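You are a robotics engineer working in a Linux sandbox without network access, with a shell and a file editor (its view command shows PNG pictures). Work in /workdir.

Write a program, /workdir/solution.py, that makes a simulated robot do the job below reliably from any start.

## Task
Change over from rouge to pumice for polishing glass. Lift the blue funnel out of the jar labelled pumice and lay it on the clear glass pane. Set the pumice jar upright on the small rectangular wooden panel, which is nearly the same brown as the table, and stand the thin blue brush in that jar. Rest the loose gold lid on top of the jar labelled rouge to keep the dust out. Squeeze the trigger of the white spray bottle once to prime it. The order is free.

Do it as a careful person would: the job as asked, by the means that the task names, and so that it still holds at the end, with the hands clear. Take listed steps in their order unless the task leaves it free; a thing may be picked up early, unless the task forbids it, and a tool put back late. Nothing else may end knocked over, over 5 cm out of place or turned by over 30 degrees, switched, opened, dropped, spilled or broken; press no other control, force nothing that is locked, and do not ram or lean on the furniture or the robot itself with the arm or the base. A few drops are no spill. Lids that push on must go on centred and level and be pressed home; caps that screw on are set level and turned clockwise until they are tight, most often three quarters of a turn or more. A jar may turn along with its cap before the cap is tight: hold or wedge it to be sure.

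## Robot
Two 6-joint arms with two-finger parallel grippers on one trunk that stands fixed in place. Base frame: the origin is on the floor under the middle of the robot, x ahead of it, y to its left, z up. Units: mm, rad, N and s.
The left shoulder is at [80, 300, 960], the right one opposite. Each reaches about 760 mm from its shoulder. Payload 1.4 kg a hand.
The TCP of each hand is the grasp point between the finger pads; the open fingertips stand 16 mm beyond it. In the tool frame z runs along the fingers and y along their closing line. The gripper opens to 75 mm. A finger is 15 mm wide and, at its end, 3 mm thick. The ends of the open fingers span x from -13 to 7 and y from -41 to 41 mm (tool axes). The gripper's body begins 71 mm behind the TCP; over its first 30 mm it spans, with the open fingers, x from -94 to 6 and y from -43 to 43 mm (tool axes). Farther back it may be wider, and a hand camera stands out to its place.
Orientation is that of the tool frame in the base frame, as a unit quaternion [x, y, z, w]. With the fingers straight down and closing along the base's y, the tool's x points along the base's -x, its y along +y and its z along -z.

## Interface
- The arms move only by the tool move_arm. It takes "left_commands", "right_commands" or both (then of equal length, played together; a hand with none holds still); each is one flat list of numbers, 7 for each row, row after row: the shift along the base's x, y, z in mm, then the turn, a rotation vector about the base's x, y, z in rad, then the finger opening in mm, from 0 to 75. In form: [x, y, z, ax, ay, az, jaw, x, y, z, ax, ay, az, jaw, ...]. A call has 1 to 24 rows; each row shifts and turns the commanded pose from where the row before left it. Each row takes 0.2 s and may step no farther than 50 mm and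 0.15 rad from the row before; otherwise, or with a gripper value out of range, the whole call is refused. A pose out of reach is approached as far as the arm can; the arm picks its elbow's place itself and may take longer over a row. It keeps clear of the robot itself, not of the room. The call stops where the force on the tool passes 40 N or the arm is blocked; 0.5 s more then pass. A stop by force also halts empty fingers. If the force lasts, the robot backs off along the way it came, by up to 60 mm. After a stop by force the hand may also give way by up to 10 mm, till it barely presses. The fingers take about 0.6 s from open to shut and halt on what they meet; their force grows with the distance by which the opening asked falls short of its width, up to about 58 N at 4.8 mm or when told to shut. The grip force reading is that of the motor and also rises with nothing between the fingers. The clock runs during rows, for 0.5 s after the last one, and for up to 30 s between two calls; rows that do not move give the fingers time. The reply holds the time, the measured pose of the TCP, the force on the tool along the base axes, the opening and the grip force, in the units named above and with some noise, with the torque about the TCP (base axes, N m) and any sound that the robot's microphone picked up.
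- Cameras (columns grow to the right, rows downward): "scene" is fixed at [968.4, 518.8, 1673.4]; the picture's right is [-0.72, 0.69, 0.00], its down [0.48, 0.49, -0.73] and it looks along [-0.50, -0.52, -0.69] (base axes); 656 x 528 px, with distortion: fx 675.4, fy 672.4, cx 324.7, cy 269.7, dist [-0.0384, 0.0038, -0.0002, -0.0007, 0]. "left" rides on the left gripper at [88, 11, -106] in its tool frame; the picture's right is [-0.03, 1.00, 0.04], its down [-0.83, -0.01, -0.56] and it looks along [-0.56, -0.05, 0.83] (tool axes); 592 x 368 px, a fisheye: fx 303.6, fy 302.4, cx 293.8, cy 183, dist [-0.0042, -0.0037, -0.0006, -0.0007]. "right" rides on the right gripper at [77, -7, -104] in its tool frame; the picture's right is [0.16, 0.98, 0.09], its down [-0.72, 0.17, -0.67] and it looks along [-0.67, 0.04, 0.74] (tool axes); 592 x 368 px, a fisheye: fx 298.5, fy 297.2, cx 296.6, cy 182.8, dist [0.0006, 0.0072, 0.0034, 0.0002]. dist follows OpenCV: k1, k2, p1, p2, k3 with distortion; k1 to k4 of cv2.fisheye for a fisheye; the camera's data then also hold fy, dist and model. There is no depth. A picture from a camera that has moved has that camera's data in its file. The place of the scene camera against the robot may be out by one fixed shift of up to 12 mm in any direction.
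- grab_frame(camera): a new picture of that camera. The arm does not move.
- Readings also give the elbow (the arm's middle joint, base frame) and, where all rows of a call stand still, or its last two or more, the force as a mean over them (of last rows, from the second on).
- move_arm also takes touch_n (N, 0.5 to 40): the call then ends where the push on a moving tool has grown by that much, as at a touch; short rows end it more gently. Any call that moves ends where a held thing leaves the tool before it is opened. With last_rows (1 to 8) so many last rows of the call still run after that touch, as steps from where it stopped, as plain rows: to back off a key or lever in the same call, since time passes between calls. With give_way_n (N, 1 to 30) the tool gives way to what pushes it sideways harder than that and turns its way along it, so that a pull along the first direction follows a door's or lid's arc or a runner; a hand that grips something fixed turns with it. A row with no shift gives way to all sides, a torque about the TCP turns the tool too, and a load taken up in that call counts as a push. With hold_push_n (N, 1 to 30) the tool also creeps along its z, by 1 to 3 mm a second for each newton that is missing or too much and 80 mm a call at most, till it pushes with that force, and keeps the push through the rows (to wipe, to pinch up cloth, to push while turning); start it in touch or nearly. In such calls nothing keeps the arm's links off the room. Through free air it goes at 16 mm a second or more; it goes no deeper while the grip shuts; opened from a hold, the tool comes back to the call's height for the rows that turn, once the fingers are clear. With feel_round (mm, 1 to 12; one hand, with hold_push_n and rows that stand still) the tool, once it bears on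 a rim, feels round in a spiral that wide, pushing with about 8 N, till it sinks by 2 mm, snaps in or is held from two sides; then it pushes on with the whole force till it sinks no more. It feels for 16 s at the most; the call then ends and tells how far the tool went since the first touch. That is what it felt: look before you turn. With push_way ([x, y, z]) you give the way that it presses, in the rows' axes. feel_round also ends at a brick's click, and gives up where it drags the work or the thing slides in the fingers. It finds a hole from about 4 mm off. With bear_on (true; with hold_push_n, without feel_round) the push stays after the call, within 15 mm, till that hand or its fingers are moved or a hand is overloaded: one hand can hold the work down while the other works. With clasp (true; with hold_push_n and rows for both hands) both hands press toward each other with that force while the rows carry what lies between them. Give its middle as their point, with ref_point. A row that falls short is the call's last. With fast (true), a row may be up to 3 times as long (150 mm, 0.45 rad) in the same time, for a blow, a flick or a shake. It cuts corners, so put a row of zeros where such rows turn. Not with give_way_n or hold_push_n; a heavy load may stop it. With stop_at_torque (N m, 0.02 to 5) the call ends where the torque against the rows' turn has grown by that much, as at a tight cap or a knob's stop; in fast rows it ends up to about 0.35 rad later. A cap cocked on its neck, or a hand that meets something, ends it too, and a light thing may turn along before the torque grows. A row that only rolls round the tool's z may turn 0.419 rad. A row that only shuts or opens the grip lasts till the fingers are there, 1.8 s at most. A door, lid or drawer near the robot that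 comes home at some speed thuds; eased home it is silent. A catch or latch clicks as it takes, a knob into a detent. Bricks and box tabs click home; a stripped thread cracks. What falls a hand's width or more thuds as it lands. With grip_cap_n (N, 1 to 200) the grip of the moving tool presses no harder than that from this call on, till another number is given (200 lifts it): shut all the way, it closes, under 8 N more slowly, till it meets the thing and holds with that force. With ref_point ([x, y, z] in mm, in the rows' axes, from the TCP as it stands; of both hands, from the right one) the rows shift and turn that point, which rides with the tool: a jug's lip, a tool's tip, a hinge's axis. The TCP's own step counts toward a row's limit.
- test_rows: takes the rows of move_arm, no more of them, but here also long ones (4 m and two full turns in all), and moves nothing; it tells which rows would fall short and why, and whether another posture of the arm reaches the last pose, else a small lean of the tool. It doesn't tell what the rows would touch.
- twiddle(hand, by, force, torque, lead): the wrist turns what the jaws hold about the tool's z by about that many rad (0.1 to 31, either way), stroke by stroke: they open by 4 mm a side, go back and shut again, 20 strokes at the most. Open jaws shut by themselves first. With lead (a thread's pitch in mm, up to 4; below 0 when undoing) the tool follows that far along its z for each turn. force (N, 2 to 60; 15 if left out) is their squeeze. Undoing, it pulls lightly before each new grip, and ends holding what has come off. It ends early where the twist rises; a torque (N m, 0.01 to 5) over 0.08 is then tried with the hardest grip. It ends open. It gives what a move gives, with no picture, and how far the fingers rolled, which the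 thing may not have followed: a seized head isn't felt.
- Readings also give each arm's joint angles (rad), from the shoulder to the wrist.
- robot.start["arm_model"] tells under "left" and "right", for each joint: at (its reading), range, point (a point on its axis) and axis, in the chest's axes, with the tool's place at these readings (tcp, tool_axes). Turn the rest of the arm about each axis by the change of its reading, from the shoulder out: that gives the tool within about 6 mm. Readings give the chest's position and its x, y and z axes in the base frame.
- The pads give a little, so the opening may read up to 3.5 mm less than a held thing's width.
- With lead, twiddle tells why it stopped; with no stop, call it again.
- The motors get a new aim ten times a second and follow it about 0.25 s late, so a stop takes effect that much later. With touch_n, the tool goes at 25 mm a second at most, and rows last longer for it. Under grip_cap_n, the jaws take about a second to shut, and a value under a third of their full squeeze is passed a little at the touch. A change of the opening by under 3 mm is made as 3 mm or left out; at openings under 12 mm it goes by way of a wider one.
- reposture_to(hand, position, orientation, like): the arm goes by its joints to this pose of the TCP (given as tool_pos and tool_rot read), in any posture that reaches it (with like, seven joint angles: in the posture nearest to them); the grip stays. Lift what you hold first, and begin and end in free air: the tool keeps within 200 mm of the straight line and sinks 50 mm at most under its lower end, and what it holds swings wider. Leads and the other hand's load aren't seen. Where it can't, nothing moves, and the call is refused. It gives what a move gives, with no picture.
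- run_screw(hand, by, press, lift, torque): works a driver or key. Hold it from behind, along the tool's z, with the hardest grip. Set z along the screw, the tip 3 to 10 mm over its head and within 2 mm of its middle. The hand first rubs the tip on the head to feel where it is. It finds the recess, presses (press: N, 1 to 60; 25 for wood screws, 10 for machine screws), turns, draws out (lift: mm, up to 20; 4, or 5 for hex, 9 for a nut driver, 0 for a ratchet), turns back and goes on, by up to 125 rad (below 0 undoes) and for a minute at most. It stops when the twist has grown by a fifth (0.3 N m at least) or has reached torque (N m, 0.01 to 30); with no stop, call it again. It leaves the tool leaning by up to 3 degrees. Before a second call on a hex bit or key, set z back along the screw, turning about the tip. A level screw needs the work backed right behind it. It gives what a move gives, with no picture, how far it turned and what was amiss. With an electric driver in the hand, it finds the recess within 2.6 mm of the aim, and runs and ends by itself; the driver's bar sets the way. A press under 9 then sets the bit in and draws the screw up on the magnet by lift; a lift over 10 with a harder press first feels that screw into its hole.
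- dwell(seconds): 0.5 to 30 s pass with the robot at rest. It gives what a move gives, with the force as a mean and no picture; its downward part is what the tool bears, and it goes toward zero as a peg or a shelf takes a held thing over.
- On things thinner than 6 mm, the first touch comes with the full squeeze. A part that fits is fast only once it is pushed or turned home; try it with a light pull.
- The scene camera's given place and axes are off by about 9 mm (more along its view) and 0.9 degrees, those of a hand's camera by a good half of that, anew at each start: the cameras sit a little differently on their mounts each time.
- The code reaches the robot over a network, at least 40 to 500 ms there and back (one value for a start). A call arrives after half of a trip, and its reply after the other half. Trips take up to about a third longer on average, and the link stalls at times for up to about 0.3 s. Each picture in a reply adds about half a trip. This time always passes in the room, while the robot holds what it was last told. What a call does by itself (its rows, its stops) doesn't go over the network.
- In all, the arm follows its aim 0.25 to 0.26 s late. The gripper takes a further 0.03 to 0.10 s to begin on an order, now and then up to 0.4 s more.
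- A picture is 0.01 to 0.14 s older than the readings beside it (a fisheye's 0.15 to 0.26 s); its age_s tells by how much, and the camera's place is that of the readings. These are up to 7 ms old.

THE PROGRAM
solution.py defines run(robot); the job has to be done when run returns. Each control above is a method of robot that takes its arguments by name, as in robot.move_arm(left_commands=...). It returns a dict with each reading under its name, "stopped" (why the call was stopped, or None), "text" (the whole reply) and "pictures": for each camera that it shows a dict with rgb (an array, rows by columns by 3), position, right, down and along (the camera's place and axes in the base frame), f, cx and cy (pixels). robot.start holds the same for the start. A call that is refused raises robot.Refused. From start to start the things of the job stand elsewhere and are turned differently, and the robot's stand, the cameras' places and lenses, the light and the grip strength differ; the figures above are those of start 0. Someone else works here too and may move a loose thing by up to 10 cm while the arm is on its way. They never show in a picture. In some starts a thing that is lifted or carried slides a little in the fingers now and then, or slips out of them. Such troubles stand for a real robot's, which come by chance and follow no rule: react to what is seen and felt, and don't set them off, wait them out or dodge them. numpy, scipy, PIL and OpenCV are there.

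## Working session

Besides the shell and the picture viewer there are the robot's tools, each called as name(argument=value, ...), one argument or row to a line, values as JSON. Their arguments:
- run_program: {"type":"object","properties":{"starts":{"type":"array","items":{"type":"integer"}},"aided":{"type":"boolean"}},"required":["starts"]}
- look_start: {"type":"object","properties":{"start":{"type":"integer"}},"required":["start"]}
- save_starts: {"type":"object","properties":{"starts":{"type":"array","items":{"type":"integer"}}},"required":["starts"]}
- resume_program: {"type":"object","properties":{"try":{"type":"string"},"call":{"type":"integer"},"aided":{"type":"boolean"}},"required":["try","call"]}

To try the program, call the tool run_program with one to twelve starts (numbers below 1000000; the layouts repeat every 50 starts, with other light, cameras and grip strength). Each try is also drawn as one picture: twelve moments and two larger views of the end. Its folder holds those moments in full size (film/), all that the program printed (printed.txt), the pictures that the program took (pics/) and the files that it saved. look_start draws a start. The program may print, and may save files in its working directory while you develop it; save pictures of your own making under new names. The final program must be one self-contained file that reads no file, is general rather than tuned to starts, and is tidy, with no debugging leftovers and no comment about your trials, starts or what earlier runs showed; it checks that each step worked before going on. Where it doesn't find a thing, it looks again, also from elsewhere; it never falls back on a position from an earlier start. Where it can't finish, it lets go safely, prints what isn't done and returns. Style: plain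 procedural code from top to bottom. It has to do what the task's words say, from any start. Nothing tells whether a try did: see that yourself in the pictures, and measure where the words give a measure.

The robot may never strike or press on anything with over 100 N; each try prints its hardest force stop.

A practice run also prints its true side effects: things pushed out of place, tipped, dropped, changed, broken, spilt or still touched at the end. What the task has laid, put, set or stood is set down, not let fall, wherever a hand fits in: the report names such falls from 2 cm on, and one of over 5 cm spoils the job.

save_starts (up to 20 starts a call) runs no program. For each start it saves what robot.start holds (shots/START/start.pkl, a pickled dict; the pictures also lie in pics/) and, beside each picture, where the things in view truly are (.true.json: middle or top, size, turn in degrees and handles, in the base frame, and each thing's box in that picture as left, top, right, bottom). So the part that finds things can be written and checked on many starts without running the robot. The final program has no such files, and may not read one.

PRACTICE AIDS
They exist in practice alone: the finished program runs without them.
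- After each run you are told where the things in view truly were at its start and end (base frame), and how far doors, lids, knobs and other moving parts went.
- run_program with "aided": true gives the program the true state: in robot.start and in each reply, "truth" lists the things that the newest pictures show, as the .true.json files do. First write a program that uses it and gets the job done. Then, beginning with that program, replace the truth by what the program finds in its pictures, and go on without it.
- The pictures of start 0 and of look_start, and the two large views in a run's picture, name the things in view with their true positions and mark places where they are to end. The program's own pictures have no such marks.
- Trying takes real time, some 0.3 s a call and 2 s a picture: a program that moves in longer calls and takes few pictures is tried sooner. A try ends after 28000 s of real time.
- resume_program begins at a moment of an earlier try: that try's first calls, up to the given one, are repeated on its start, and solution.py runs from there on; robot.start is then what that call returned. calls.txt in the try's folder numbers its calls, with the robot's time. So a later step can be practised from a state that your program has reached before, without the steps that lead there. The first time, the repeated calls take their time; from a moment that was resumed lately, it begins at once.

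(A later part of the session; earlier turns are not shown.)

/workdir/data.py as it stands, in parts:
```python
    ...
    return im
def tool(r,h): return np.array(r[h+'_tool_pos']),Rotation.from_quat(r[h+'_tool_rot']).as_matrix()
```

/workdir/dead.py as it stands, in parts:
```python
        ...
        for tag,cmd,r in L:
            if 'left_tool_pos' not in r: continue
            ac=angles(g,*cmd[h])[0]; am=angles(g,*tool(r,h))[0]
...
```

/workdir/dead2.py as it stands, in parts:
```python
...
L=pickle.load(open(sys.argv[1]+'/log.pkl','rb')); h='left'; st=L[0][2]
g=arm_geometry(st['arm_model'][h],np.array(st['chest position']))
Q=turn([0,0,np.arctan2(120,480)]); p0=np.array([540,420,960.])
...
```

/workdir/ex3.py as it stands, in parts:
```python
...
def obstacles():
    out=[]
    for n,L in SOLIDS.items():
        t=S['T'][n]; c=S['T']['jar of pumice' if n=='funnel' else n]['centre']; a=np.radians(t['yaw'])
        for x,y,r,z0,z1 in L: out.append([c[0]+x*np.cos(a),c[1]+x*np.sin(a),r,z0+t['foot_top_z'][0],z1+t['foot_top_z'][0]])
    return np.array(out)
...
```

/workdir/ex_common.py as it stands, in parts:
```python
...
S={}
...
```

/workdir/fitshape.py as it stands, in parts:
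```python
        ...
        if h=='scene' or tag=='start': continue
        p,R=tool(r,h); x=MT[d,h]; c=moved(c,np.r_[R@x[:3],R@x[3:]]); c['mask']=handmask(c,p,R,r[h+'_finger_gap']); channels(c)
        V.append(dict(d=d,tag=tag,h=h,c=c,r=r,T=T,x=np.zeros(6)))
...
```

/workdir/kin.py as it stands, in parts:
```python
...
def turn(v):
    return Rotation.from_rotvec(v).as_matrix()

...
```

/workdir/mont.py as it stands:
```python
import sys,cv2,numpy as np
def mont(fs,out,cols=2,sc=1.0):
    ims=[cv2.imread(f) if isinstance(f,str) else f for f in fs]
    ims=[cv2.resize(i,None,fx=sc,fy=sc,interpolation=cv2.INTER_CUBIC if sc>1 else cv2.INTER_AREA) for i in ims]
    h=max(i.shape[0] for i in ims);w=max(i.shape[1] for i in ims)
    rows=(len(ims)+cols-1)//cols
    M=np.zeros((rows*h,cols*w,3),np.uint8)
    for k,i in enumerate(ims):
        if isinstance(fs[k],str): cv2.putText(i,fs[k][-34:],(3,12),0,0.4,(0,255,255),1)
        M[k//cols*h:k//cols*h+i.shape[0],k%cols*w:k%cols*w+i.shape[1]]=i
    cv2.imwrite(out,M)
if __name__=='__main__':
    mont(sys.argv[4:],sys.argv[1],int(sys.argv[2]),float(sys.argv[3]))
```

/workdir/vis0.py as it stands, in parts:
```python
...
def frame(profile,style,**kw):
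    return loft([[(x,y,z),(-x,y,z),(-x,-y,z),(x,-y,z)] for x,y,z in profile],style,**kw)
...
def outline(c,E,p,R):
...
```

```bash
cd /workdir
mkdir -p src && cat > src/a_base.py <<'E'
"""Change over from rouge to pumice: funnel to the pane, jar to the panel, brush in, lid on, one squeeze.

Every thing is known by its outline. One Kalman filter holds the places of the things together with the errors of
the cameras and of the arms, and each picture refines it. Units are mm, rad and N. A pose is a 4 x 4 matrix.
"""
from itertools import product
from types import SimpleNamespace

import cv2
import numpy as np
from scipy.spatial import cKDTree
from scipy.spatial.transform import Rotation

HANDS = {'left': 1, 'right': -1}
UP = np.array([0.0, 0.0, 1.0])


# ---------------------------------------------------------------- geometry

def length(v):
    return np.linalg.norm(v, axis=-1)


def unit(v):
    v = np.asarray(v, float)
    return v / np.maximum(length(v), 1e-12)[..., None]


def pose(shift=(0, 0, 0), turn=(0, 0, 0)):
    result = np.eye(4)
    result[:3, :3] = cv2.Rodrigues(np.array(turn, float))[0]
    result[:3, 3] = shift
    return result


def carry(frame, points):
    return np.asarray(points, float) @ frame[:3, :3].T + frame[:3, 3]


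def difference(start, end):
    """The shift and the rotation vector that lead from one pose to another, in base axes."""
    return np.r_[end[:3, 3] - start[:3, 3], Rotation.from_matrix(end[:3, :3] @ start[:3, :3].T).as_rotvec()]


def advance(start, step):
    result = pose(turn=step[3:]) @ start
    result[:3, 3] = start[:3, 3] + step[:3]
    return result


def tool_at(point, heading, pitch):
    """A tool pose whose fingers lean from straight down by pitch, towards heading, and close level."""
    return pose(point, heading * UP) @ pose(turn=(0, np.pi - pitch, 0))


def bearing(v):
    return np.arctan2(v[1], v[0])


# ---------------------------------------------------------------- the arms
# Joints are: yaw, shoulder (from upright), elbow (from straight), wrist pitch, swing and roll.

def read_arm(model, chest):
    points, axes = np.array(model['point']) + chest, unit(model['axis'])
    tool = pose(np.array(model['tcp']) + chest)
    tool[:3, :3] = np.array(model['tool_axes']).T
    wrist = points[6] + axes[6] * ((points[5] - points[6]) @ axes[6])
    links = np.diff([points[1], points[3], points[4], wrist], axis=0)
    arm = SimpleNamespace(base=np.r_[points[0, :2], points[1, 2]], links=length(links),
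                          offset=(points[1] - points[0]) @ np.cross(axes[1], UP),
                          wrist=carry(np.linalg.inv(tool), wrist))
    used = [0, 1, 3, 4, 5, 6]
    sense = np.sign((axes[used] * [UP, axes[1], axes[1], axes[1], np.cross(links[2], axes[1]), tool[:3, 2]]).sum(1))
    limits = (np.array(model['range']).T - model['at'])[:, used] * sense + inverse(arm, tool)
    arm.low, arm.high = limits.min(0) + 0.02, limits.max(0) - 0.02
    arm.low[2] = 0.1
    return arm


def inverse(arm, tool):
    """The joints for a tool pose. The elbow comes out straight where the pose is out of reach."""
    reach = carry(tool, arm.wrist) - arm.base
    yaw = bearing(reach)
    x, y, z = (pose(turn=-yaw * UP) @ tool)[:3, :3].T
    pitch = (np.arctan2(z[0], z[2]) + 1) % (2 * np.pi) - 1
    under = np.array([np.cos(pitch), 0, -np.sin(pitch)])
    upper, fore, last = arm.links
    out, up = length(reach[:2]) - arm.offset - last * np.sin(pitch), reach[2] - last * np.cos(pitch)
    elbow = np.arccos(np.clip((out ** 2 + up ** 2 - upper ** 2 - fore ** 2) / (2 * upper * fore), -1, 1))
    shoulder = np.arctan2(out, up) - np.arctan2(fore * np.sin(elbow), upper + fore * np.cos(elbow))
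    return np.array([yaw, shoulder, elbow, pitch - shoulder - elbow, np.arcsin(np.clip(z[1], -1, 1)),
                     np.arctan2(-y @ under, x @ under)])


def skeleton(arm, joints):
    """Where the elbow, the end of the forearm and the wrist are."""
    ahead = np.array([np.cos(joints[0]), np.sin(joints[0]), 0])
    slopes = np.cumsum(joints[1:4])[:, None]
    links = arm.links[:, None] * (np.sin(slopes) * ahead + np.cos(slopes) * UP)
    return arm.base + arm.offset * ahead + np.cumsum(links, axis=0)


def forward(arm, joints):
    return (pose(skeleton(arm, joints)[2], joints[0] * UP) @ pose(turn=(0, joints[1:4].sum(), 0))
            @ pose(turn=(-joints[4], 0, 0)) @ pose(turn=joints[5] * UP) @ pose(-arm.wrist))


def within_reach(arm, joints):
    return bool(np.all((joints >= arm.low) & (joints <= arm.high)))


def arm_errors(arm, errors, joints):
    """What the motors don't read: the joints' offsets and sag, and the misplacement of the arm's foot."""
    elbow, fore, wrist = np.cumsum(arm.links * np.sin(np.cumsum(joints[1:4]))) / 1000
    hand = wrist + 0.046 * np.sin(joints[1:4].sum()) - 0.044 * np.cos(joints[1:4].sum())
    load = 1.2 * (hand - np.array([0, elbow, fore])) + [1.1 * elbow + 0.5 * fore, 0.5 * (fore - elbow), 0]
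    shift = errors[9:12] + [240 * errors[3], -70 * errors[4], 0]
    return errors[:6] + np.r_[0, errors[6:9] * load, 0, 0], pose(arm.base + shift, errors[12:]) @ pose(-arm.base)


E
cat > src/b_shapes.py <<'E'
# ---------------------------------------------------------------- the shapes
# A kind of edge is told by how the picture changes from outside to inside. Its numbers weigh: any change of light,
# more light, more green than red, more blue than green. The last one is how well the shape is known, in mm.

BLUE, GOLD, FOLD, GREEN, TEAL, WHITE, WOOD, GREY, GLASS, UNSEEN = range(10)
EDGE_KINDS = np.float32([[0.3, 0, 0.4, 1, 0.2], [0.6, 0.1, 0.6, -1.2, 0.1], [0.8, 0.2, 0, 0, 0.4],
                         [0.15, 0, 1.5, 0, 0.5], [0.3, 0, 1, 0, 0.2], [0.4, 0.4, 0.5, 0, 1.0],
                         [1.6, 0, 0, 0, 0.3], [0.6, -0.2, 0.6, 0, 0.1], [1, 0, 0.3, 0, 2.0]])


def loft(rings, kind, fold=None, spacing=4):
    """Samples of the edges of the surface through some rings.

    A row holds the point, the piece of edge, the normals of its two faces, its kind and whether it shows as a fold.
    """
    ring = np.asarray(rings, float)
    onward = np.roll(ring, -1, 1)
    faces = unit(np.cross(onward[1:] - ring[:-1], ring[1:] - onward[:-1]))
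    edges = []
    for i, j in np.ndindex(faces.shape[:2]):
        if faces[i, j] @ faces[i, j - 1] < 0.99999:
            edges.append((ring[i, j], ring[i + 1, j], faces[i, j], faces[i, j - 1], False))
        if i and (ring[i + 1, j] - ring[i, j]) @ faces[i - 1, j] < 0:
            edges.append((ring[i, j], onward[i, j], faces[i, j], faces[i - 1, j], i == fold))
    samples = []
    for a, b, face, other, shows in edges:
        n = max(1, round(length(b - a) / spacing))
        samples += [[*(a + (b - a) * (k + 0.5) / n), *((b - a) / n), *face, *other, kind, shows] for k in range(n)]
    return np.array(samples)


def lathe(profile, kind, sides=36, **options):
    """A round part from (radius, z) pairs, or an oval one from (x radius, y radius, z)."""
    a = np.arange(sides) * 2 * np.pi / sides
    return loft([np.c_[p[0] * np.cos(a), p[-2] * np.sin(a), np.full(sides, p[-1])] for p in profile], kind, **options)


def oblong(profile, kind, **options):
    return loft([[(x, y, z), (-x, y, z), (-x, -y, z), (x, -y, z)] for x, y, z in profile], kind, **options)


def slab(corners, half_width, kind):
    """A part of even width along y, from its (x, z) corners."""
    corners = np.array(corners, float)
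    along = unit(np.roll(corners, -1, 0) - corners) + unit(corners - np.roll(corners, 1, 0))
    inset = corners + 0.1 * along[:, ::-1] * [-1, 1]
    rings = zip((inset, corners, corners, inset), np.array([1, 1, -1, -1]) * half_width)
    return loft([np.insert(ring, 1, y, axis=1) for ring, y in rings], kind, spacing=2.5)


def shape(*parts):
    """The edges that can be seen, and a thin cloud of points on each part for keeping clear of it."""
    edges = np.concatenate(parts)
    clouds = [part[np.unique(np.round(part[:, :3] / 8), axis=0, return_index=True)[1], :3] for part in parts]
    return SimpleNamespace(edges=edges[edges[:, 12] != UNSEEN], parts=clouds, cloud=np.concatenate(clouds),
                           middle=(edges[:, :3].min(0) + edges[:, :3].max(0)) / 2)


JAR = shape(lathe([(21.6 + 2.2 * np.cos(a), 62.6 + 1.6 * np.sin(a)) for a in np.arange(10) * np.pi / 4], GOLD),
            lathe([(28.1, 8), (28.1, 48)], GLASS),
            lathe([(0, 0), (27, 0), (28, 55), (21, 62), (21, 78), (0, 78)], UNSEEN))
SHAPES = {
    'funnel': shape(lathe([(0, 0), (57.7, 0), (57.7, 5.7), (8.2, 72.7)], BLUE),
                    lathe([(8.2, 72.7), (5.9, 124.2), (0, 124.2)], BLUE, 16)),
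    'rouge jar': JAR,
    'pumice jar': JAR,
    'lid': shape(lathe([(0, 0), (23.6, 0), (23.6, 14), (0, 14)], GOLD, fold=2)),
    'brush': shape(lathe([(0, -112.3), (2.3, -112.3), (3.3, -70), (4.1, -25), (5, 20), (4.2, 52), (0, 52)], BLUE, 12),
                   lathe([(3.9, 54), (3.3, 80)], WHITE, 12),
                   lathe([(3.3, 80), (4, 92), (1, 112)], UNSEEN, 12)),
    'pane': shape(oblong([(72, 52.2, 0), (76.2, 56.4, 0), (76.2, 56.4, 4.3), (72, 52.2, 4.3), (72, 52.2, 0),
                          (76.2, 56.4, 0)], GREEN, spacing=7)),
    'panel': shape(oblong([(0, 0, 0), (64.6, 42.4, 0), (64.6, 42.4, 8.8), (0, 0, 8.8)], WOOD, fold=2)),
    'bottle': shape(lathe([(0, 0, 0), (51, 26.6, 0), (53.9, 29.6, 6), (54.4, 32.4, 50), (54.5, 31.9, 95),
                           (49.1, 28.3, 115), (38, 22.4, 135), (24.4, 20.7, 160), (14.2, 14.5, 180), (13.8, 205)],
                          WHITE, spacing=7),
                    lathe([(0, 207.4), (15.8, 207.4), (15.8, 224)], TEAL, 24, spacing=2.5),
                    slab([(38.5, 200.4), (42.6, 200.4), (45.3, 219.8), (38.9, 243), (31.1, 243), (39.5, 219.8)],
                         6.2, TEAL),
                    slab([(43, 250.5), (55.9, 250.5), (55.9, 264.5), (43, 264.5)], 7.2, TEAL),
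                    slab([(-33.8, 224.1), (-17, 235), (0, 236.7), (43, 246), (43, 268.4), (-22.6, 265.1),
                          (-31.4, 258.5), (-39.8, 229.6)], 11.1, WHITE)),
}
FINGER = loft([[(front, thick, z), (back, thick, z), (back, 0, z), (front, 0, z)] for front, back, thick, z in [
    (8.2, -53.4, 21.4, -50), (7.6, -39, 14.5, -32), (7, -28, 7.3, -14), (6.5, -19.3, 4.8, 0), (6.1, -9.2, 3, 12),
    (6, -5.2, 2.3, 16), (1, 0, 1, 16.01)]], GREY, spacing=3)


def finger_edges(gap):
    one = FINGER.copy()
    one[:, 1] += gap / 2 + 0.7
    other = one.copy()
    other[:, 1:12:3] *= -1
    return np.r_[one, other]


E
python3 - <<'E'
import pickle,json
L=pickle.load(open('/workdir/runs/003_start0/log.pkl','rb'))
print([ (t,list((r.get('pictures') or {}))) for t,c,r in L if r.get('pictures')])
print({k:v for k,v in L[0][2]['pictures']['left'].items() if k!='rgb'})
for t in L[0][2]['truth']:
    print({k:v for k,v in t.items() if k in('name','size','centre')})
E
```

```text
[('start', ['scene', 'right', 'left']), ('pic survey', ['left']), ('pic survey', ['right']), ('pic hand', ['right']), ('pic ', ['scene']), ('pic bottle', ['right']), ('pic bottle', ['right']), ('pic bottle', ['right']), ('pic ', ['scene']), ('pic lid', ['right']), ('pic lid', ['right']), ('pic lid touch', ['right']), ('pic lid shut', ['right']), ('pic lid held', ['right']), ('pic over', ['right']), ('pic over2', ['right']), ('pic over2', ['right']), ('pic lid down', ['right']), ('pic lid done', ['right']), ('pic funnel', ['left']), ('pic funnel', ['left']), ('pic funnel', ['left']), ('pic shut', ['left']), ('pic held', ['left']), ('pic ', ['scene']), ('pic over', ['left']), ('pic over', ['left']), ('pic down', ['left']), ('pic ', ['scene']), ('pic done', ['left']), ('pic jar', ['left']), ('pic jar',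 ['left']), ('pic jar', ['left']), ('pic shut', ['left']), ('pic held', ['left']), ('pic over', ['left']), ('pic down', ['left']), ('pic done', ['left']), ('pic ', ['scene']), ('pic brush', ['left']), ('pic brush', ['left']), ('pic brush', ['left']), ('pic shut', ['left']), ('pic held', ['left']), ('pic upright', ['left']), ('pic over', ['left']), ('pic ', ['scene']), ('pic ', ['right']), ('pic in', ['left']), ('pic open', ['left']), ('pic done', ['left']), ('pic ', ['scene'])]
{'position': array([217.8, 309.7, 990.5]), 'right': array([ 0.0422,  0.9984, -0.0397]), 'down': array([ 0.8262, -0.0124,  0.5632]), 'along': array([ 0.5618, -0.0566, -0.8253]), 'f': 303.6, 'cx': 293.8, 'cy': 183.0, 'fy': 302.4, 'dist': array([-0.0042, -0.0037, -0.0006, -0.0007]), 'model': 'fisheye', 'age_s': 0.19}
{'name': 'spray bottle trigger', 'centre': [627.0, -275.0, 1105.0]}
{'name': 'funnel', 'centre': [572.0, -18.0, 968.0], 'size': [135.0, 115.0, 125.0]}
{'name': 'spare glass pane', 'centre': [734.0, 19.0, 882.0], 'size': [150.0, 110.0, 5.0]}
{'name': 'jar of pumice', 'centre': [572.0, -8.0, 919.0], 'size': [56.0, 56.0, 78.0]}
{'name': 'spare floor panel', 'centre': [584.0, 260.0, 885.0], 'size': [130.0, 85.0, 10.0]}
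{'name': 'art brush', 'centre': [421.0, 260.0, 885.0], 'size': [225.0, 9.0, 10.0]}
{'name': 'lid', 'centre': [471.0, -293.0, 887.0], 'size': [47.0, 47.0, 15.0]}
{'name': 'jar of rouge', 'centre': [519.0, -156.0, 919.0], 'size': [56.0, 56.0, 78.0]}
{'name': 'open tin of wax', 'centre': [474.0, 549.0, 890.0], 'size': [68.0, 68.0, 20.0]}
{'name': 'spares drawer', 'centre': [567.0, 402.0, 741.0]}
{'name': 'spray bottle', 'centre': [611.0, -308.0, 1015.0], 'size': [111.0, 58.0, 270.0]}
{'name': 'cloth drawer', 'centre': [584.0, -138.0, 741.0]}
{'name': 'rubber stamp', 'centre': [659.0, -434.0, 919.0], 'size': [62.0, 32.0, 78.0]}
{'name': 'brass title plate', 'centre': [687.0, 476.0, 882.0], 'size': [120.0, 70.0, 5.0]}
```

```bash
cd /workdir && cat > src/c_vision.py <<'E'
# ---------------------------------------------------------------- the estimate
# A thing has ten entries: its place, a small turn, its size and its nominal turn. They count from the table top,
# or from the tool while it is held. A belief is a pair of all entries and their covariance.

ARM_DOUBT = np.r_[np.radians([0.5, 0.15, 0.35, 3, 2.1, 1.8, 0.25, 0.45, 1.6]), 3, 3, 3, np.radians([0.35, 0.35, 0.2])]
DOUBTS = {'table': [20], 'scene': [8, 8, 11, 0.013, 0.013, 0.013], 'left arm': ARM_DOUBT, 'right arm': ARM_DOUBT,
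          **{hand: [4.5, 4.5, 4.5, 0.006, 0.006, 0.006] for hand in HANDS}, **{name: [0] * 10 for name in SHAPES}}
ENDS = np.cumsum([len(doubt) for doubt in DOUBTS.values()])
ENTRIES = {key: np.arange(end - len(DOUBTS[key]), end) for key, end in zip(DOUBTS, ENDS)}
USUAL_SAG = np.radians([0.35, 0.25, 1.5])
TABLE_UNDER_CHEST = 80
FLAT = ('pane', 'panel')
LYING = pose(4.7 * UP, (0, np.pi / 2, 0))
HEADINGS = {'bottle': np.arange(0, 360, 18), 'brush': np.arange(0, 360, 5),
            'pane': np.arange(0, 180, 6), 'panel': np.arange(0, 180, 6)}


def first_belief(chest):
    x = np.zeros(ENDS[-1])
    x[0] = chest[2] - TABLE_UNDER_CHEST
    for hand in HANDS:
        x[ENTRIES[hand + ' arm'][6:9]] = USUAL_SAG
    return x, np.diag(np.concatenate(list(DOUBTS.values())) ** 2)


def believe(belief, name, place, doubt):
    """The belief with one thing put anew at a place."""
    x, cov, at = belief[0].copy(), belief[1].copy(), ENTRIES[name]
    x[at] = np.r_[place[:3, 3], 0, 0, 0, 0, Rotation.from_matrix(place[:3, :3]).as_rotvec()]
    cov[at] = cov[:, at] = 0
    cov[at[:7], at[:7]] = np.r_[doubt, 0.012] ** 2
    return x, cov


def loosen(w, name, doubt):
    at = ENTRIES[name][:len(doubt)]
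    w.belief[1][at, at] += np.square(doubt)


def true_tool(w, x, hand, joints):
    offsets, foot = arm_errors(w.arms[hand], x[ENTRIES[hand + ' arm']], joints)
    return foot @ forward(w.arms[hand], joints + offsets)


def own_place(x, name):
    entries = x[ENTRIES[name]]
    return pose(entries[:3], entries[3:6]) @ pose(turn=entries[7:])


def true_place(w, x, name, joints):
    if name in HANDS:
        return true_tool(w, x, name, joints[name])
    if name in w.held:
        return true_place(w, x, w.held[name], joints) @ own_place(x, name)
    return pose(x[0] * UP) @ own_place(x, name)


def where(w, name):
    """The present pose of a thing or of a hand."""
    return true_place(w, w.belief[0], name, w.joints)


def table_height(w):
    return w.belief[0][0]


def true_camera(w, x, picture):
    errors = x[ENTRIES[picture.camera]]
    mount = w.mounts[picture.camera] @ pose(errors[:3], errors[3:])
    return true_place(w, x, picture.camera, picture.joints) @ mount if picture.camera in HANDS else mount


def seen_from(w, x, picture, name):
    """What takes the points of a thing to the camera's frame."""
    size = 1 if name in HANDS else 1 + x[ENTRIES[name][6]]
    return np.linalg.inv(true_camera(w, x, picture)) @ true_place(w, x, name, picture.joints) * [size, size, size, 1]


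def arm_balls(w, hand, joints, gap):
    """Balls (x, y, z, radius) that cover a hand and its arm. The first six cover the ends of the fingers."""
    balls = np.array([[x, side * (gap / 2 + y), z, radius] for x, y, z, radius in [
        (-2, 2, 8, 8), (-3, 3, -6, 10), (-16, 3, -8, 8), (-5, 6, -24, 13), (-24, 6, -26, 11), (-7, 11, -50, 17),
        (-36, 10, -52, 17), (-62, 8, -66, 15), (-82, 6, -74, 16)] for side in (-1, 1)]
        + [[-44, 0, -100, 44], [-44, 0, -130, 34], [-44, 0, -165, 36], [-10, 38, -80, 20], [-10, -38, -80, 20],
           [-10, 0, -82, 19], [-76, 38, -80, 20], [-76, -38, -80, 20], [55, 0, -112, 14], [25, 0, -116, 14],
           [*carry(w.mounts[hand], [0, 0, -8]), 19]])
    tool = true_tool(w, w.belief[0], hand, joints)
    balls[:, :3] = carry(tool, balls[:, :3])
    elbow, fore, wrist = skeleton(w.arms[hand], joints)
    motor = wrist + 62 * np.cross(unit(wrist - fore), [-np.sin(joints[0]), np.cos(joints[0]), 0])
    return np.r_[balls, np.c_[np.r_[[motor], np.linspace(fore, elbow, 5)], np.full(6, 42)]]


# ---------------------------------------------------------------- pictures

def given_camera(data):
    camera = pose(data['position'])
    camera[:3, :3] = Rotation.from_matrix(np.c_[data['right'], data['down'], data['along']]).as_matrix()
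    return camera


def take_picture(w, camera):
    data = w.robot.grab_frame(camera=camera)['pictures'][camera]
    if camera in HANDS:
        w.joints[camera] = inverse(w.arms[camera], given_camera(data) @ np.linalg.inv(w.mounts[camera]))
    rgb = cv2.GaussianBlur(np.float32(data['rgb']), (0, 0), 0.6)
    channels = np.dstack([1.3 * np.log(rgb @ np.float32([0.3, 0.59, 0.11]) + 40), np.diff(np.log(rgb + 14))])
    return SimpleNamespace(camera=camera, joints=dict(w.joints), gaps=dict(w.gaps), channels=channels, maps={},
                           focal=np.float32([data['f'], data.get('fy', data['f'])]),
                           centre=np.float32([data['cx'], data['cy']]), last=np.array(rgb.shape[1::-1]) - 1,
                           dist=np.float32(data.get('dist', [0] * 5)), fisheye=data.get('model') == 'fisheye')


def project(picture, points):
    """Pixels of points that are given in the camera's frame."""
    x, y, z, k = points[..., 0], points[..., 1], points[..., 2], picture.dist
    if picture.fisheye:
        r = np.sqrt(x * x + y * y) + 1e-6
        angle = np.arctan2(r, z)
        s = angle * angle
        scale = angle * (1 + s * (k[0] + s * (k[1] + s * (k[2] + s * k[3]))) * (s < 2)) / r
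        x, y = x * scale, y * scale
    else:
        x, y = np.clip(x / np.maximum(z, 1), -1, 1), np.clip(y / np.maximum(z, 1), -1, 1)
        s = x * x + y * y
        scale = 1 + s * (k[0] + s * (k[1] + s * k[4])) + 2 * (k[2] * y + k[3] * x)
        x, y = x * scale + k[3] * s, y * scale + k[2] * s
    return np.stack([x * picture.focal[0] + picture.centre[0], y * picture.focal[1] + picture.centre[1]], -1)


def nearest_pixel(picture, pixels):
    return tuple(np.clip(pixels[..., i] + 0.5, 0, picture.last[i]).astype(np.int32) for i in (1, 0))


def hidden_part(w, x, picture, name=None):
    """A mask of where the picture's rim, the robot or, given a thing's name, other things hide the view."""
    to_camera = np.linalg.inv(true_camera(w, x, picture))
    mask = np.pad(np.zeros(picture.last[::-1] - 3, np.uint8), 2, constant_values=1)
    clouds = []
    for hand in HANDS:
        if hand != picture.camera:
            balls = arm_balls(w, hand, picture.joints[hand], picture.gaps[hand])
            round_ = unit([p for p in product((-1, 0, 1), repeat=3) if any(p)])
            clouds += [carry(to_camera, ball[:3] + ball[3] * round_) for ball in balls]
        elif hand != name:
            finger = np.array([(7, 0, 17), (7, 4, 17), (-6, 0, 17), (-20, 0, 0), (9, 23, -50), (9, 24, -66),
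                               (-75, 0, -66), (-75, 24, -66), (9, 0, -66)]) + [0, picture.gaps[hand] / 2 + 0.5, 0]
            palm = list(product((8, -90), (-60, -30, 0, 30, 60), (-60, -100)))
            clouds += [carry(seen_from(w, x, picture, hand), part) for part in (finger, finger * [1, -1, 1], palm)]
    if name in SHAPES:
        views = {other: seen_from(w, x, picture, other) for other in {name, *w.known}}
        depths = {other: length(carry(view, SHAPES[other].middle)) + 1e4 * (other in FLAT)
                  for other, view in views.items()}
        clouds += [carry(views[other], part) for other in views for part in SHAPES[other].parts
                   if depths[other] < min(depths[name], 1e4)]
    for cloud in clouds:
        if cloud[:, 2].min() > 0:
            cv2.fillConvexPoly(mask, cv2.convexHull(np.int32(project(picture, cloud) + 0.5)), 1)
    return cv2.dilate(mask, np.ones((5, 5))) > 0


def outline(picture, edges, view, hidden=None):
    """The samples of a shape that show as edges, with their pixels and outward normals."""
    to_eye = np.linalg.inv(view)[:3, 3] - edges[:, :3]
    first, second = np.einsum('ij,ij->i', to_eye, edges[:, 6:9]) > 0, np.einsum('ij,ij->i', to_eye, edges[:, 9:12]) > 0
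    folds = first & second & (edges[:, 13] > 0)
    shown = folds | (first != second)
    edges, folds = edges[shown], folds[shown]
    outward = edges[:, 9:12] + np.where(folds, -1, 1)[:, None] * edges[:, 6:9]
    pixels, along, out = project(picture, carry(view, edges[:, :3] + np.array([0 * outward, edges[:, 3:6], outward]) / 10))
    normals = unit((along - pixels)[:, ::-1] * [1, -1])
    normals *= np.sign((normals * (out - pixels)).sum(1))[:, None]
    weights = np.minimum(10 * length(along - pixels), 6) / 6
    clear = np.ones(len(edges), bool) if hidden is None else ~hidden[nearest_pixel(picture, pixels)]
    return SimpleNamespace(points=edges[clear, :3], pixels=pixels[clear], normals=normals[clear], weights=weights[clear],
                           kinds=np.where(folds, FOLD, edges[:, 12]).astype(int)[clear],
                           share=weights[clear].sum() / (weights.sum() + 1e-9))


def edge_maps(w, picture, kind):
    """For each of 16 directions, how strong an edge of this kind lies near each pixel."""
    if kind not in picture.maps:
        gx, gy = (cv2.Sobel(picture.channels, -1, *order, scale=0.25) for order in ((1, 0), (0, 1)))
        light_x, light_y = gx[..., 0] * EDGE_KINDS[kind, 0], gy[..., 0] * EDGE_KINDS[kind, 0]
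        tint_x, tint_y = gx @ EDGE_KINDS[kind, 1:4], gy @ EDGE_KINDS[kind, 1:4]
        maps = []
        for c, s in np.float32([(np.cos(a), np.sin(a)) for a in np.arange(16) * np.pi / 8]):
            step = (np.abs(light_x * c + light_y * s) - np.abs(light_x * s - light_y * c)
                    - tint_x * c - tint_y * s - np.abs(tint_x * s - tint_y * c) / 2)
            step = np.maximum(step, 0) ** 2
            maps.append(cv2.blur(cv2.dilate(np.uint8(255 * step / (step + 0.01)), np.ones((5, 5))), (3, 3)))
        picture.maps[kind] = np.where(hidden_part(w, w.belief[0], picture), np.uint8(70), maps)
    return picture.maps[kind]


def match(w, picture, line, view, shifts, samples):
    """How well the outline lies on edges, from 0 to 1, for each shift of the thing in the camera's frame."""
    total = np.cumsum(line.weights)
    chosen = np.searchsorted(total, (np.arange(samples) + 0.5) / samples * total[-1])
    points = np.float32(carry(view, line.points[chosen]))[:, None] + np.float32(shifts)
    rows, columns = nearest_pixel(picture, project(picture, points))
    directions = np.round(bearing(line.normals[chosen].T) * 8 / np.pi).astype(int) % 16
    score = np.zeros(len(shifts))
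    for kind in set(line.kinds[chosen]):
        own = line.kinds[chosen] == kind
        score += edge_maps(w, picture, kind)[directions[own, None], rows[own], columns[own]].sum(0)
    return score / (255 * samples)


def nearest_edges(picture, line, reach):
    """How far along its normal the best edge lies from each sample of the outline, and how distinct it is."""
    steps = np.arange(-reach - 1, reach + 1.1, 0.5)
    across = (line.normals[:, ::-1] * [1, -1])[:, None]
    centres = line.pixels[:, None] + line.normals[:, None] * steps[:, None]
    values = sum(cv2.remap(picture.channels, np.float32(centres + side * across), None, cv2.INTER_LINEAR,
                           borderMode=cv2.BORDER_REPLICATE) for side in (-1.2, 0, 1.2)) / 3
    change, kinds = values[:, :-4] - values[:, 4:], EDGE_KINDS[line.kinds][:, None]
    edge = np.maximum(kinds[..., 0] * np.abs(change[..., 0]) + (kinds[..., 1:4] * change).sum(-1), 0)
    before, here, after, steps = edge[:, :-2], edge[:, 1:-1], edge[:, 2:], steps[3:-3]
    peaks = here * ((here >= before) & (here > after))
    best = np.arange(len(edge)), (peaks / (peaks + 0.15) * np.exp(-(steps / reach) ** 2)).argmax(1)
    fine = np.clip((before - after)[best] / np.minimum((before - 2 * here + after)[best], -1e-6), -1, 1) / 4
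    return steps[best[1]] + fine, peaks[best] ** 2 / (peaks[best] ** 2 + 0.01)


def edge_equations(picture, line, view, reach):
    """Normal equations for the twelve numbers of the view, and the share of the outline that lies on edges."""
    offsets, distinct = nearest_edges(picture, line, reach)
    points = carry(view, line.points)
    slopes = ((project(picture, points + 0.01 * np.eye(3)[:, None]) - line.pixels) * line.normals).sum(-1).T * 100
    noise = np.hypot(0.8, EDGE_KINDS[line.kinds, 4] * length(slopes))
    scale = np.maximum(noise, reach / 3.5)
    weights = line.weights * distinct / (scale ** 2 + offsets ** 2)
    # The last four columns are errors of this one sighting: a shift of the thing and a swelling of its outline.
    rows = np.c_[(slopes[:, :, None] * np.c_[line.points, np.ones(len(points))][:, None]).reshape(-1, 12),
                 slopes * (0.3 + 0.0012 * length(view[:3, 3])), np.full(len(points), 0.3)]
    matrix, vector = rows.T @ (rows * weights[:, None]), rows.T @ (offsets * weights)
    gain = matrix[:12, 12:] @ np.linalg.inv(matrix[12:, 12:] + np.eye(4))
    score = (line.weights * distinct) @ np.exp(-(offsets / noise) ** 2 / 4) / line.weights.sum()
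    return matrix[:12, :12] - gain @ matrix[12:, :12], vector[:12] - gain @ vector[12:], score


def likeliest_shift(w, picture, line, view, view_cov):
    """Searches as far as the thing's place is in doubt for where its outline matches best."""
    centre = np.kron(np.eye(3), np.r_[line.points.mean(0), 1])
    middle = carry(view, line.points.mean(0))
    cov = centre @ view_cov @ centre.T + np.eye(3) * (1.5 + 0.003 * length(middle)) ** 2
    axes = np.linalg.svd(middle[None])[2]
    steps = 2 * length(middle) / np.array([1.5 * length(line.pixels.std(0)) + 1, *picture.focal])
    counts = np.minimum(3.3 * np.sqrt(np.diag(axes @ cov @ axes.T)) / steps + 0.5, [7, 30, 30]).astype(int)
    shifts = (np.indices(2 * counts + 1).reshape(3, -1).T - counts) * steps @ axes
    surprise = ((shifts @ np.linalg.inv(cov)) * shifts).sum(1)
    shifts, surprise = shifts[surprise < 16], surprise[surprise < 16]
    return shifts[np.argmax(match(w, picture, line, view, shifts, 70) - 0.006 * surprise)]


def sight(w, belief, picture, name):
    """Fits a thing, or a hand's own fingers, to a picture.

    Gives the belief after it, how well the outline matched and what share of the outline is in view.
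    """
    prior, cov = belief
    edges = finger_edges(picture.gaps[name]) if name in HANDS else SHAPES[name].edges
    hidden = hidden_part(w, prior, picture, name)
    view = expected = seen_from(w, prior, picture, name)
    line = outline(picture, edges, view, hidden)
    if line.share < 0.25 or len(line.points) < 12:
        return belief, 0, 0
    keys = {'table', name, picture.camera, picture.camera + ' arm', w.held.get(name, '') + ' arm'} & set(ENTRIES)
    slopes = np.zeros((12, len(prior)))
    for i in np.concatenate([ENTRIES[key] for key in keys]):
        nudged = prior + 1e-5 * (np.arange(len(prior)) == i)
        slopes[:, i] = (seen_from(w, nudged, picture, name) - view)[:3].ravel() * 1e5
    view_cov = slopes @ cov @ slopes.T
    view, x = pose(likeliest_shift(w, picture, line, view, view_cov)) @ view, prior
    for reach in (7, 6, 5, 4, 3, 3, 3):
        line = outline(picture, edges, view, hidden)
        if line.share < 0.2 or len(line.points) < 10:
            return belief, 0, 0
        matrix, vector, score = edge_equations(picture, line, view, reach)
        damping = np.linalg.inv(np.eye(12) + matrix @ view_cov)
        pull = damping @ (vector + matrix @ ((view - expected)[:3].ravel() + slopes @ (x - prior)))
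        x = prior + cov @ slopes.T @ pull
        view = expected = seen_from(w, x, picture, name)
    shrink = cov @ slopes.T @ damping @ matrix @ slopes @ cov
    return (x, cov - (shrink + shrink.T) / 2), score - 0.005 * max(pull @ view_cov @ pull - 10, 0), line.share


def candidates(w, picture, name, rest, headings, centre, radius):
    """The few places round a centre at which a thing, resting in a given way, best matches one picture."""
    to_camera = np.linalg.inv(true_camera(w, w.belief[0], picture)) @ pose(table_height(w) * UP)
    within = np.c_[(np.indices((14, 14)).reshape(2, -1).T - 6.5) * 5, np.zeros(196)]
    found = []
    for tile in product(np.arange(-10, 11) * 70, np.arange(-10, 11) * 70, [0]):
        spot = np.r_[centre[:2], 0] + tile
        pixel = project(picture, carry(to_camera, spot + rest[:3, 3]))
        if length(tile) > radius or not 300 < spot[0] < 950 or np.any(np.abs(pixel - picture.centre) > picture.centre + 20):
            continue
        for heading in np.radians(headings):
            place = pose(spot, heading * UP) @ rest
            line = outline(picture, SHAPES[name].edges, to_camera @ place)
            scores = match(w, picture, line, to_camera @ place, within @ to_camera[:3, :3].T, 45)
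            found.append((scores.max(), pose(within[scores.argmax()]) @ place))
    places = []
    for _, place in sorted(found, key=lambda entry: -entry[0]):
        if len(places) < 4 and all(length(difference(place, other) * [1, 1, 1, 15, 15, 15]) > 25 for other in places):
            places.append(place)
    return places


def locate(w, pictures, name, rest, centre, radius):
    """Searches the pictures for a thing and keeps the place that they support best together."""
    lean = 0.04 if name == 'funnel' else 0.003
    doubt = [15, 15, 3 if name == 'funnel' else 0.3, lean, lean, 0.15 * (name in HEADINGS)]
    best, best_support = None, 0.3
    for picture in pictures:
        for place in candidates(w, picture, name, rest, HEADINGS.get(name, [0]), centre, radius):
            belief, support = believe(w.belief, name, place, doubt), 0
            for other in sorted(pictures, key=lambda p: p is not picture):
                fitted, score, share = sight(w, belief, other, name)
                support += share * max(score - SEEN, -0.2)
                if score > SEEN:
                    belief = fitted
                elif other is picture:
                    break
            DEBUG('cand', name, belief, support)
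            if support > best_support:
                best, best_support = belief, support
    if best is not None:
        w.belief = best
        w.known.add(name)
    return best is not None


SEEN = 0.4
E
cat > tv.py <<'E'
# offline test of the survey on logged tours
import sys,pickle,glob,time
for f in ('a_base','b_shapes','c_vision'): exec(compile(open('src/%s.py'%f).read(),'src/%s.py'%f,'exec'))
from mont import mont
np.set_printoptions(precision=1,suppress=True,linewidth=190)
TN={'funnel':'funnel','rouge jar':'jar of rouge','pumice jar':'jar of pumice','lid':'lid','brush':'art brush','pane':'spare glass pane','panel':'spare floor panel','bottle':'spray bottle'}
class Fake:
    def grab_frame(s,camera): return s.r
def tool_read(r,h): return pose(r[h+'_tool_pos'],Rotation.from_quat(r[h+'_tool_rot']).as_rotvec())
def world(st):
    w=SimpleNamespace(robot=Fake(),held={},known=set(),joints={},gaps={})
    w.arms={h:read_arm(st['arm_model'][h],np.array(st['chest position'])) for h in HANDS}
    w.mounts={h:np.linalg.inv(tool_read(st,h))@given_camera(st['pictures'][h]) for h in HANDS}; w.mounts['scene']=given_camera(st['pictures']['scene'])
    w.belief=first_belief(st['chest position']); return w
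def pics(d):
    L=pickle.load(open(d+'/log.pkl','rb')); w=world(L[0][2]); out=[]; T={}
    for tag,cmd,r in L:
        for t in r.get('truth') or []: T[t['name']]=t
        if 'left_tool_pos' in r:
            for h in HANDS: w.joints[h]=inverse(w.arms[h],tool_read(r,h)); w.gaps[h]=r[h+'_finger_gap']
        for c in (r.get('pictures') or {}):
            w.robot.r=r; p=take_picture(w,c); p.tag=tag.replace('pic ',''); p.rgb=r['pictures'][c]['rgb']; p.T=dict(T); out.append(p)
    return w,out
def overlay(w,p,sc=2,names=None):
    im=cv2.resize(p.rgb[...,::-1],None,fx=sc,fy=sc,interpolation=cv2.INTER_CUBIC); x=w.belief[0]
    for n in names or list(w.known)+([p.camera] if p.camera in HANDS else []):
        l=outline(p,finger_edges(p.gaps[n]) if n in HANDS else SHAPES[n].edges,seen_from(w,x,p,n),hidden_part(w,x,p,n))
        for a in l.pixels: cv2.circle(im,((a+.5)*sc*8-4).astype(int),5,(0,255,0),-1,cv2.LINE_AA,3)
    return im if p.camera=='scene' else im[::-1,::-1].copy()
def err(x,n,T):
    t=T['jar of pumice' if n=='funnel' else TN[n]]; P=own_place(x,n); e=P[:2,3]-t['centre'][:2]
    yaw=np.degrees(bearing(P[:3,2] if n=='brush' else P[:3,0]))-t['yaw']+(180 if n=='bottle' else 0)
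    m={'pane':180,'panel':180,'brush':360,'bottle':360}.get(n)
    return np.r_[e,(yaw+m/2)%m-m/2 if m else 0]
C=[]
def DEBUG(*a): C.append(a)
if __name__=='__main__':
  for d in sys.argv[1:]:
    w,P=pics(d); S=[p for p in P if p.tag in('s0','s1')]+[[p for p in P if p.camera=='scene'][1]]; T=S[0].T
    print(d,[(p.camera[0],p.tag) for p in S] if len(S)!=5 else '',end=' fingers')
    for p in S[:-1]:
        b,s,sh=sight(w,w.belief,p,p.camera); print(' %.2f'%s,end='')
        if s>SEEN: w.belief=b
    print()
    for n in ('funnel','rouge jar','lid','brush','bottle','pane','panel'):
        t=time.time(); C.clear()
        ok=locate(w,S,n,{'funnel':pose(25*UP),'brush':LYING}.get(n,pose()),np.array([600,100]),620)
        good=[c[3] for c in C if length(err(c[2][0],n,T))<22]; bad=[(c[3],own_place(c[2][0],n)[:2,3].round(),err(c[2][0],n,T).round()) for c in C if length(err(c[2][0],n,T))>=22]
        b=max(bad,key=lambda b:b[0])
        print('  %-10s'%n,ok,err(w.belief[0],n,T),'good %.2f x%d'%(max(good+[-9]),sum(g>.3 for g in good)),'bad %.2f'%b[0],b[2] if b[0]>.15 else '','%.0fs'%(time.time()-t))
    print('  table',(table_height(w)-T['lid']['foot_top_z'][0]).round(1),' '.join(str(err(w.belief[0],n,T)) for n in sorted(w.known)))
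    pickle.dump((w.belief,w.known),open('v/survey_%s.pkl'%d.split('start')[-1],'wb'))
    mont([overlay(w,p,1) for p in S],'v/survey_%s.png'%d.split('start')[-1],3)
E
export OMP_NUM_THREADS=1; (time python3 tv.py runs/004_start1 runs/004_start2 > v/o1.txt 2>&1 & python3 tv.py runs/004_start3 runs/004_start4 > v/o2.txt 2>&1; wait); cat v/o1.txt v/o2.txt
```

```text
runs/004_start1  fingers 0.86 0.61 0.83 0.68
  funnel     True [-7.3  4.   0. ] good 1.32 x4 bad 1.01 [ 9. 30.  0.] 1s
  rouge jar  True [-3.8  0.3  0. ] good 1.64 x4 bad 0.48 [ 389. -309.    0.] 1s
  lid        True [-1.3  0.9  0. ] good 2.17 x5 bad 0.52 [355. 880.   0.] 1s
  brush      True [-3.7 -0.9  1. ] good 2.10 x4 bad 1.62 [-10. -26.   1.] 20s
  bottle     True [ 0.3 -1.9  1. ] good 0.91 x4 bad 0.52 [ -0.  -2. 179.] 7s
  pane       True [-2.3 -0.5 -0.1] good 1.00 x6 bad 0.01  9s
  panel      True [-1.9 -1.  -0.1] good 1.71 x2 bad 0.81 [223. 508. -14.] 9s
  table 2.1 [ 0.8 -2.   0.9] [-2.  -1.3  0.8] [-1.3 -1.3  0. ] [-0.5 -0.9  0. ] [-2.2 -0.4 -0.1] [-1.9 -1.  -0.1] [-1.9 -0.6  0. ]
runs/004_start2  fingers 0.87 0.72 0.82 0.71
  funnel     True [4.6 7.3 0. ] good 0.89 x6 bad 0.03  1s
  rouge jar  True [ 371.1 -304.7    0. ] good 0.46 x1 bad 0.56 [ 371. -305.    0.] 1s
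  lid        True [-1.6  5.8  0. ] good 1.81 x4 bad 0.38 [382. 798.   0.] 1s
  brush      True [-5.7  3.1 -0.9] good 2.13 x4 bad 1.81 [-10.  23.  -1.] 22s
  bottle     True [-1.8  3.3 -1.7] good 0.95 x4 bad 0.32 [  -0.    4. -179.] 8s
  pane       True [-6.2  6.5  0.1] good 1.11 x5 bad 0.00  9s
  panel      True [-4.9  4.   0.5] good 1.68 x3 bad 0.38 [203.  64. -59.] 10s
  table 1.8 [-1.2  2.4 -1.7] [-4.3  2.8 -0.9] [-3.   3.3  0. ] [-0.7  3.5  0. ] [-5.8  6.   0.1] [-4.9  4.   0.5] [ 383.4 -319.8    0. ]
runs/004_start3  fingers 0.83 0.66 0.70 0.70
  funnel     True [-5.   1.2  0. ] good 1.76 x7 bad 0.00  2s
  rouge jar  True [-3.2  1.7  0. ] good 1.50 x3 bad 0.06  1s
  lid        True [-2.9  2.9  0. ] good 1.78 x4 bad 0.33 [395. 482.   0.] 1s
  brush      True [-4.4  3.8  0.1] good 1.40 x2 bad 1.24 [-31.   7.  -1.] 22s
  bottle     True [-1.5  5.  -0.6] good 0.66 x2 bad 0.45 [ -1.   3. 179.] 8s
  pane       True [-6.1  7.8  0.5] good 0.62 x4 bad 0.00  9s
  panel      True [-7.3  6.2  0.2] good 1.06 x2 bad 0.64 [  68. -721.  -35.] 10s
  table -0.5 [-1.5  3.7 -0.7] [-4.2  4.3  0.2] [-5.6  5.   0. ] [-2.4  5.2  0. ] [-5.7  7.6  0.5] [-7.3  6.2  0.2] [-4.7  4.4  0. ]
runs/004_start4  fingers 0.44 0.13 0.84 0.72
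  funnel     True [-9.3 -2.5  0. ] good 1.51 x4 bad 0.02  1s
  rouge jar  True [-2.1 -2.3  0. ] good 1.89 x6 bad 0.37 [ 455. -299.    0.] 2s
  lid        True [-2.4 -1.7  0. ] good 2.11 x5 bad 0.62 [310. 880.   0.] 1s
  brush      True [-1.7 -3.7 -0.7] good 2.43 x5 bad 1.89 [-29.  -5. 179.] 21s
  bottle     True [-4.1 -5.3 -0.1] good 1.08 x9 bad 0.61 [  -4.   -4. -178.] 8s
  pane       True [-1.3 -6.3 -0.2] good 1.15 x3 bad 0.27 [ 26. -13.  90.] 9s
  panel      True [ 0.7 -5.3 -0.7] good 1.09 x1 bad 0.93 [ 64. 434.  72.] 9s
  table -5.4 [-3.3 -5.   0.1] [ 0.4 -3.9 -0.9] [-0.3 -5.1  0. ] [-1.2 -2.   0. ] [-1.  -5.7 -0.2] [ 0.7 -5.3 -0.7] [-0.3 -2.7  0. ]
real	1m45.278s
user	1m44.349s
sys	0m0.331s
```

```bash
cd /workdir && python3 mont.py v/a.png 1 0.9 v/survey_2.png v/survey_4.png
```

```text
(no output)
```

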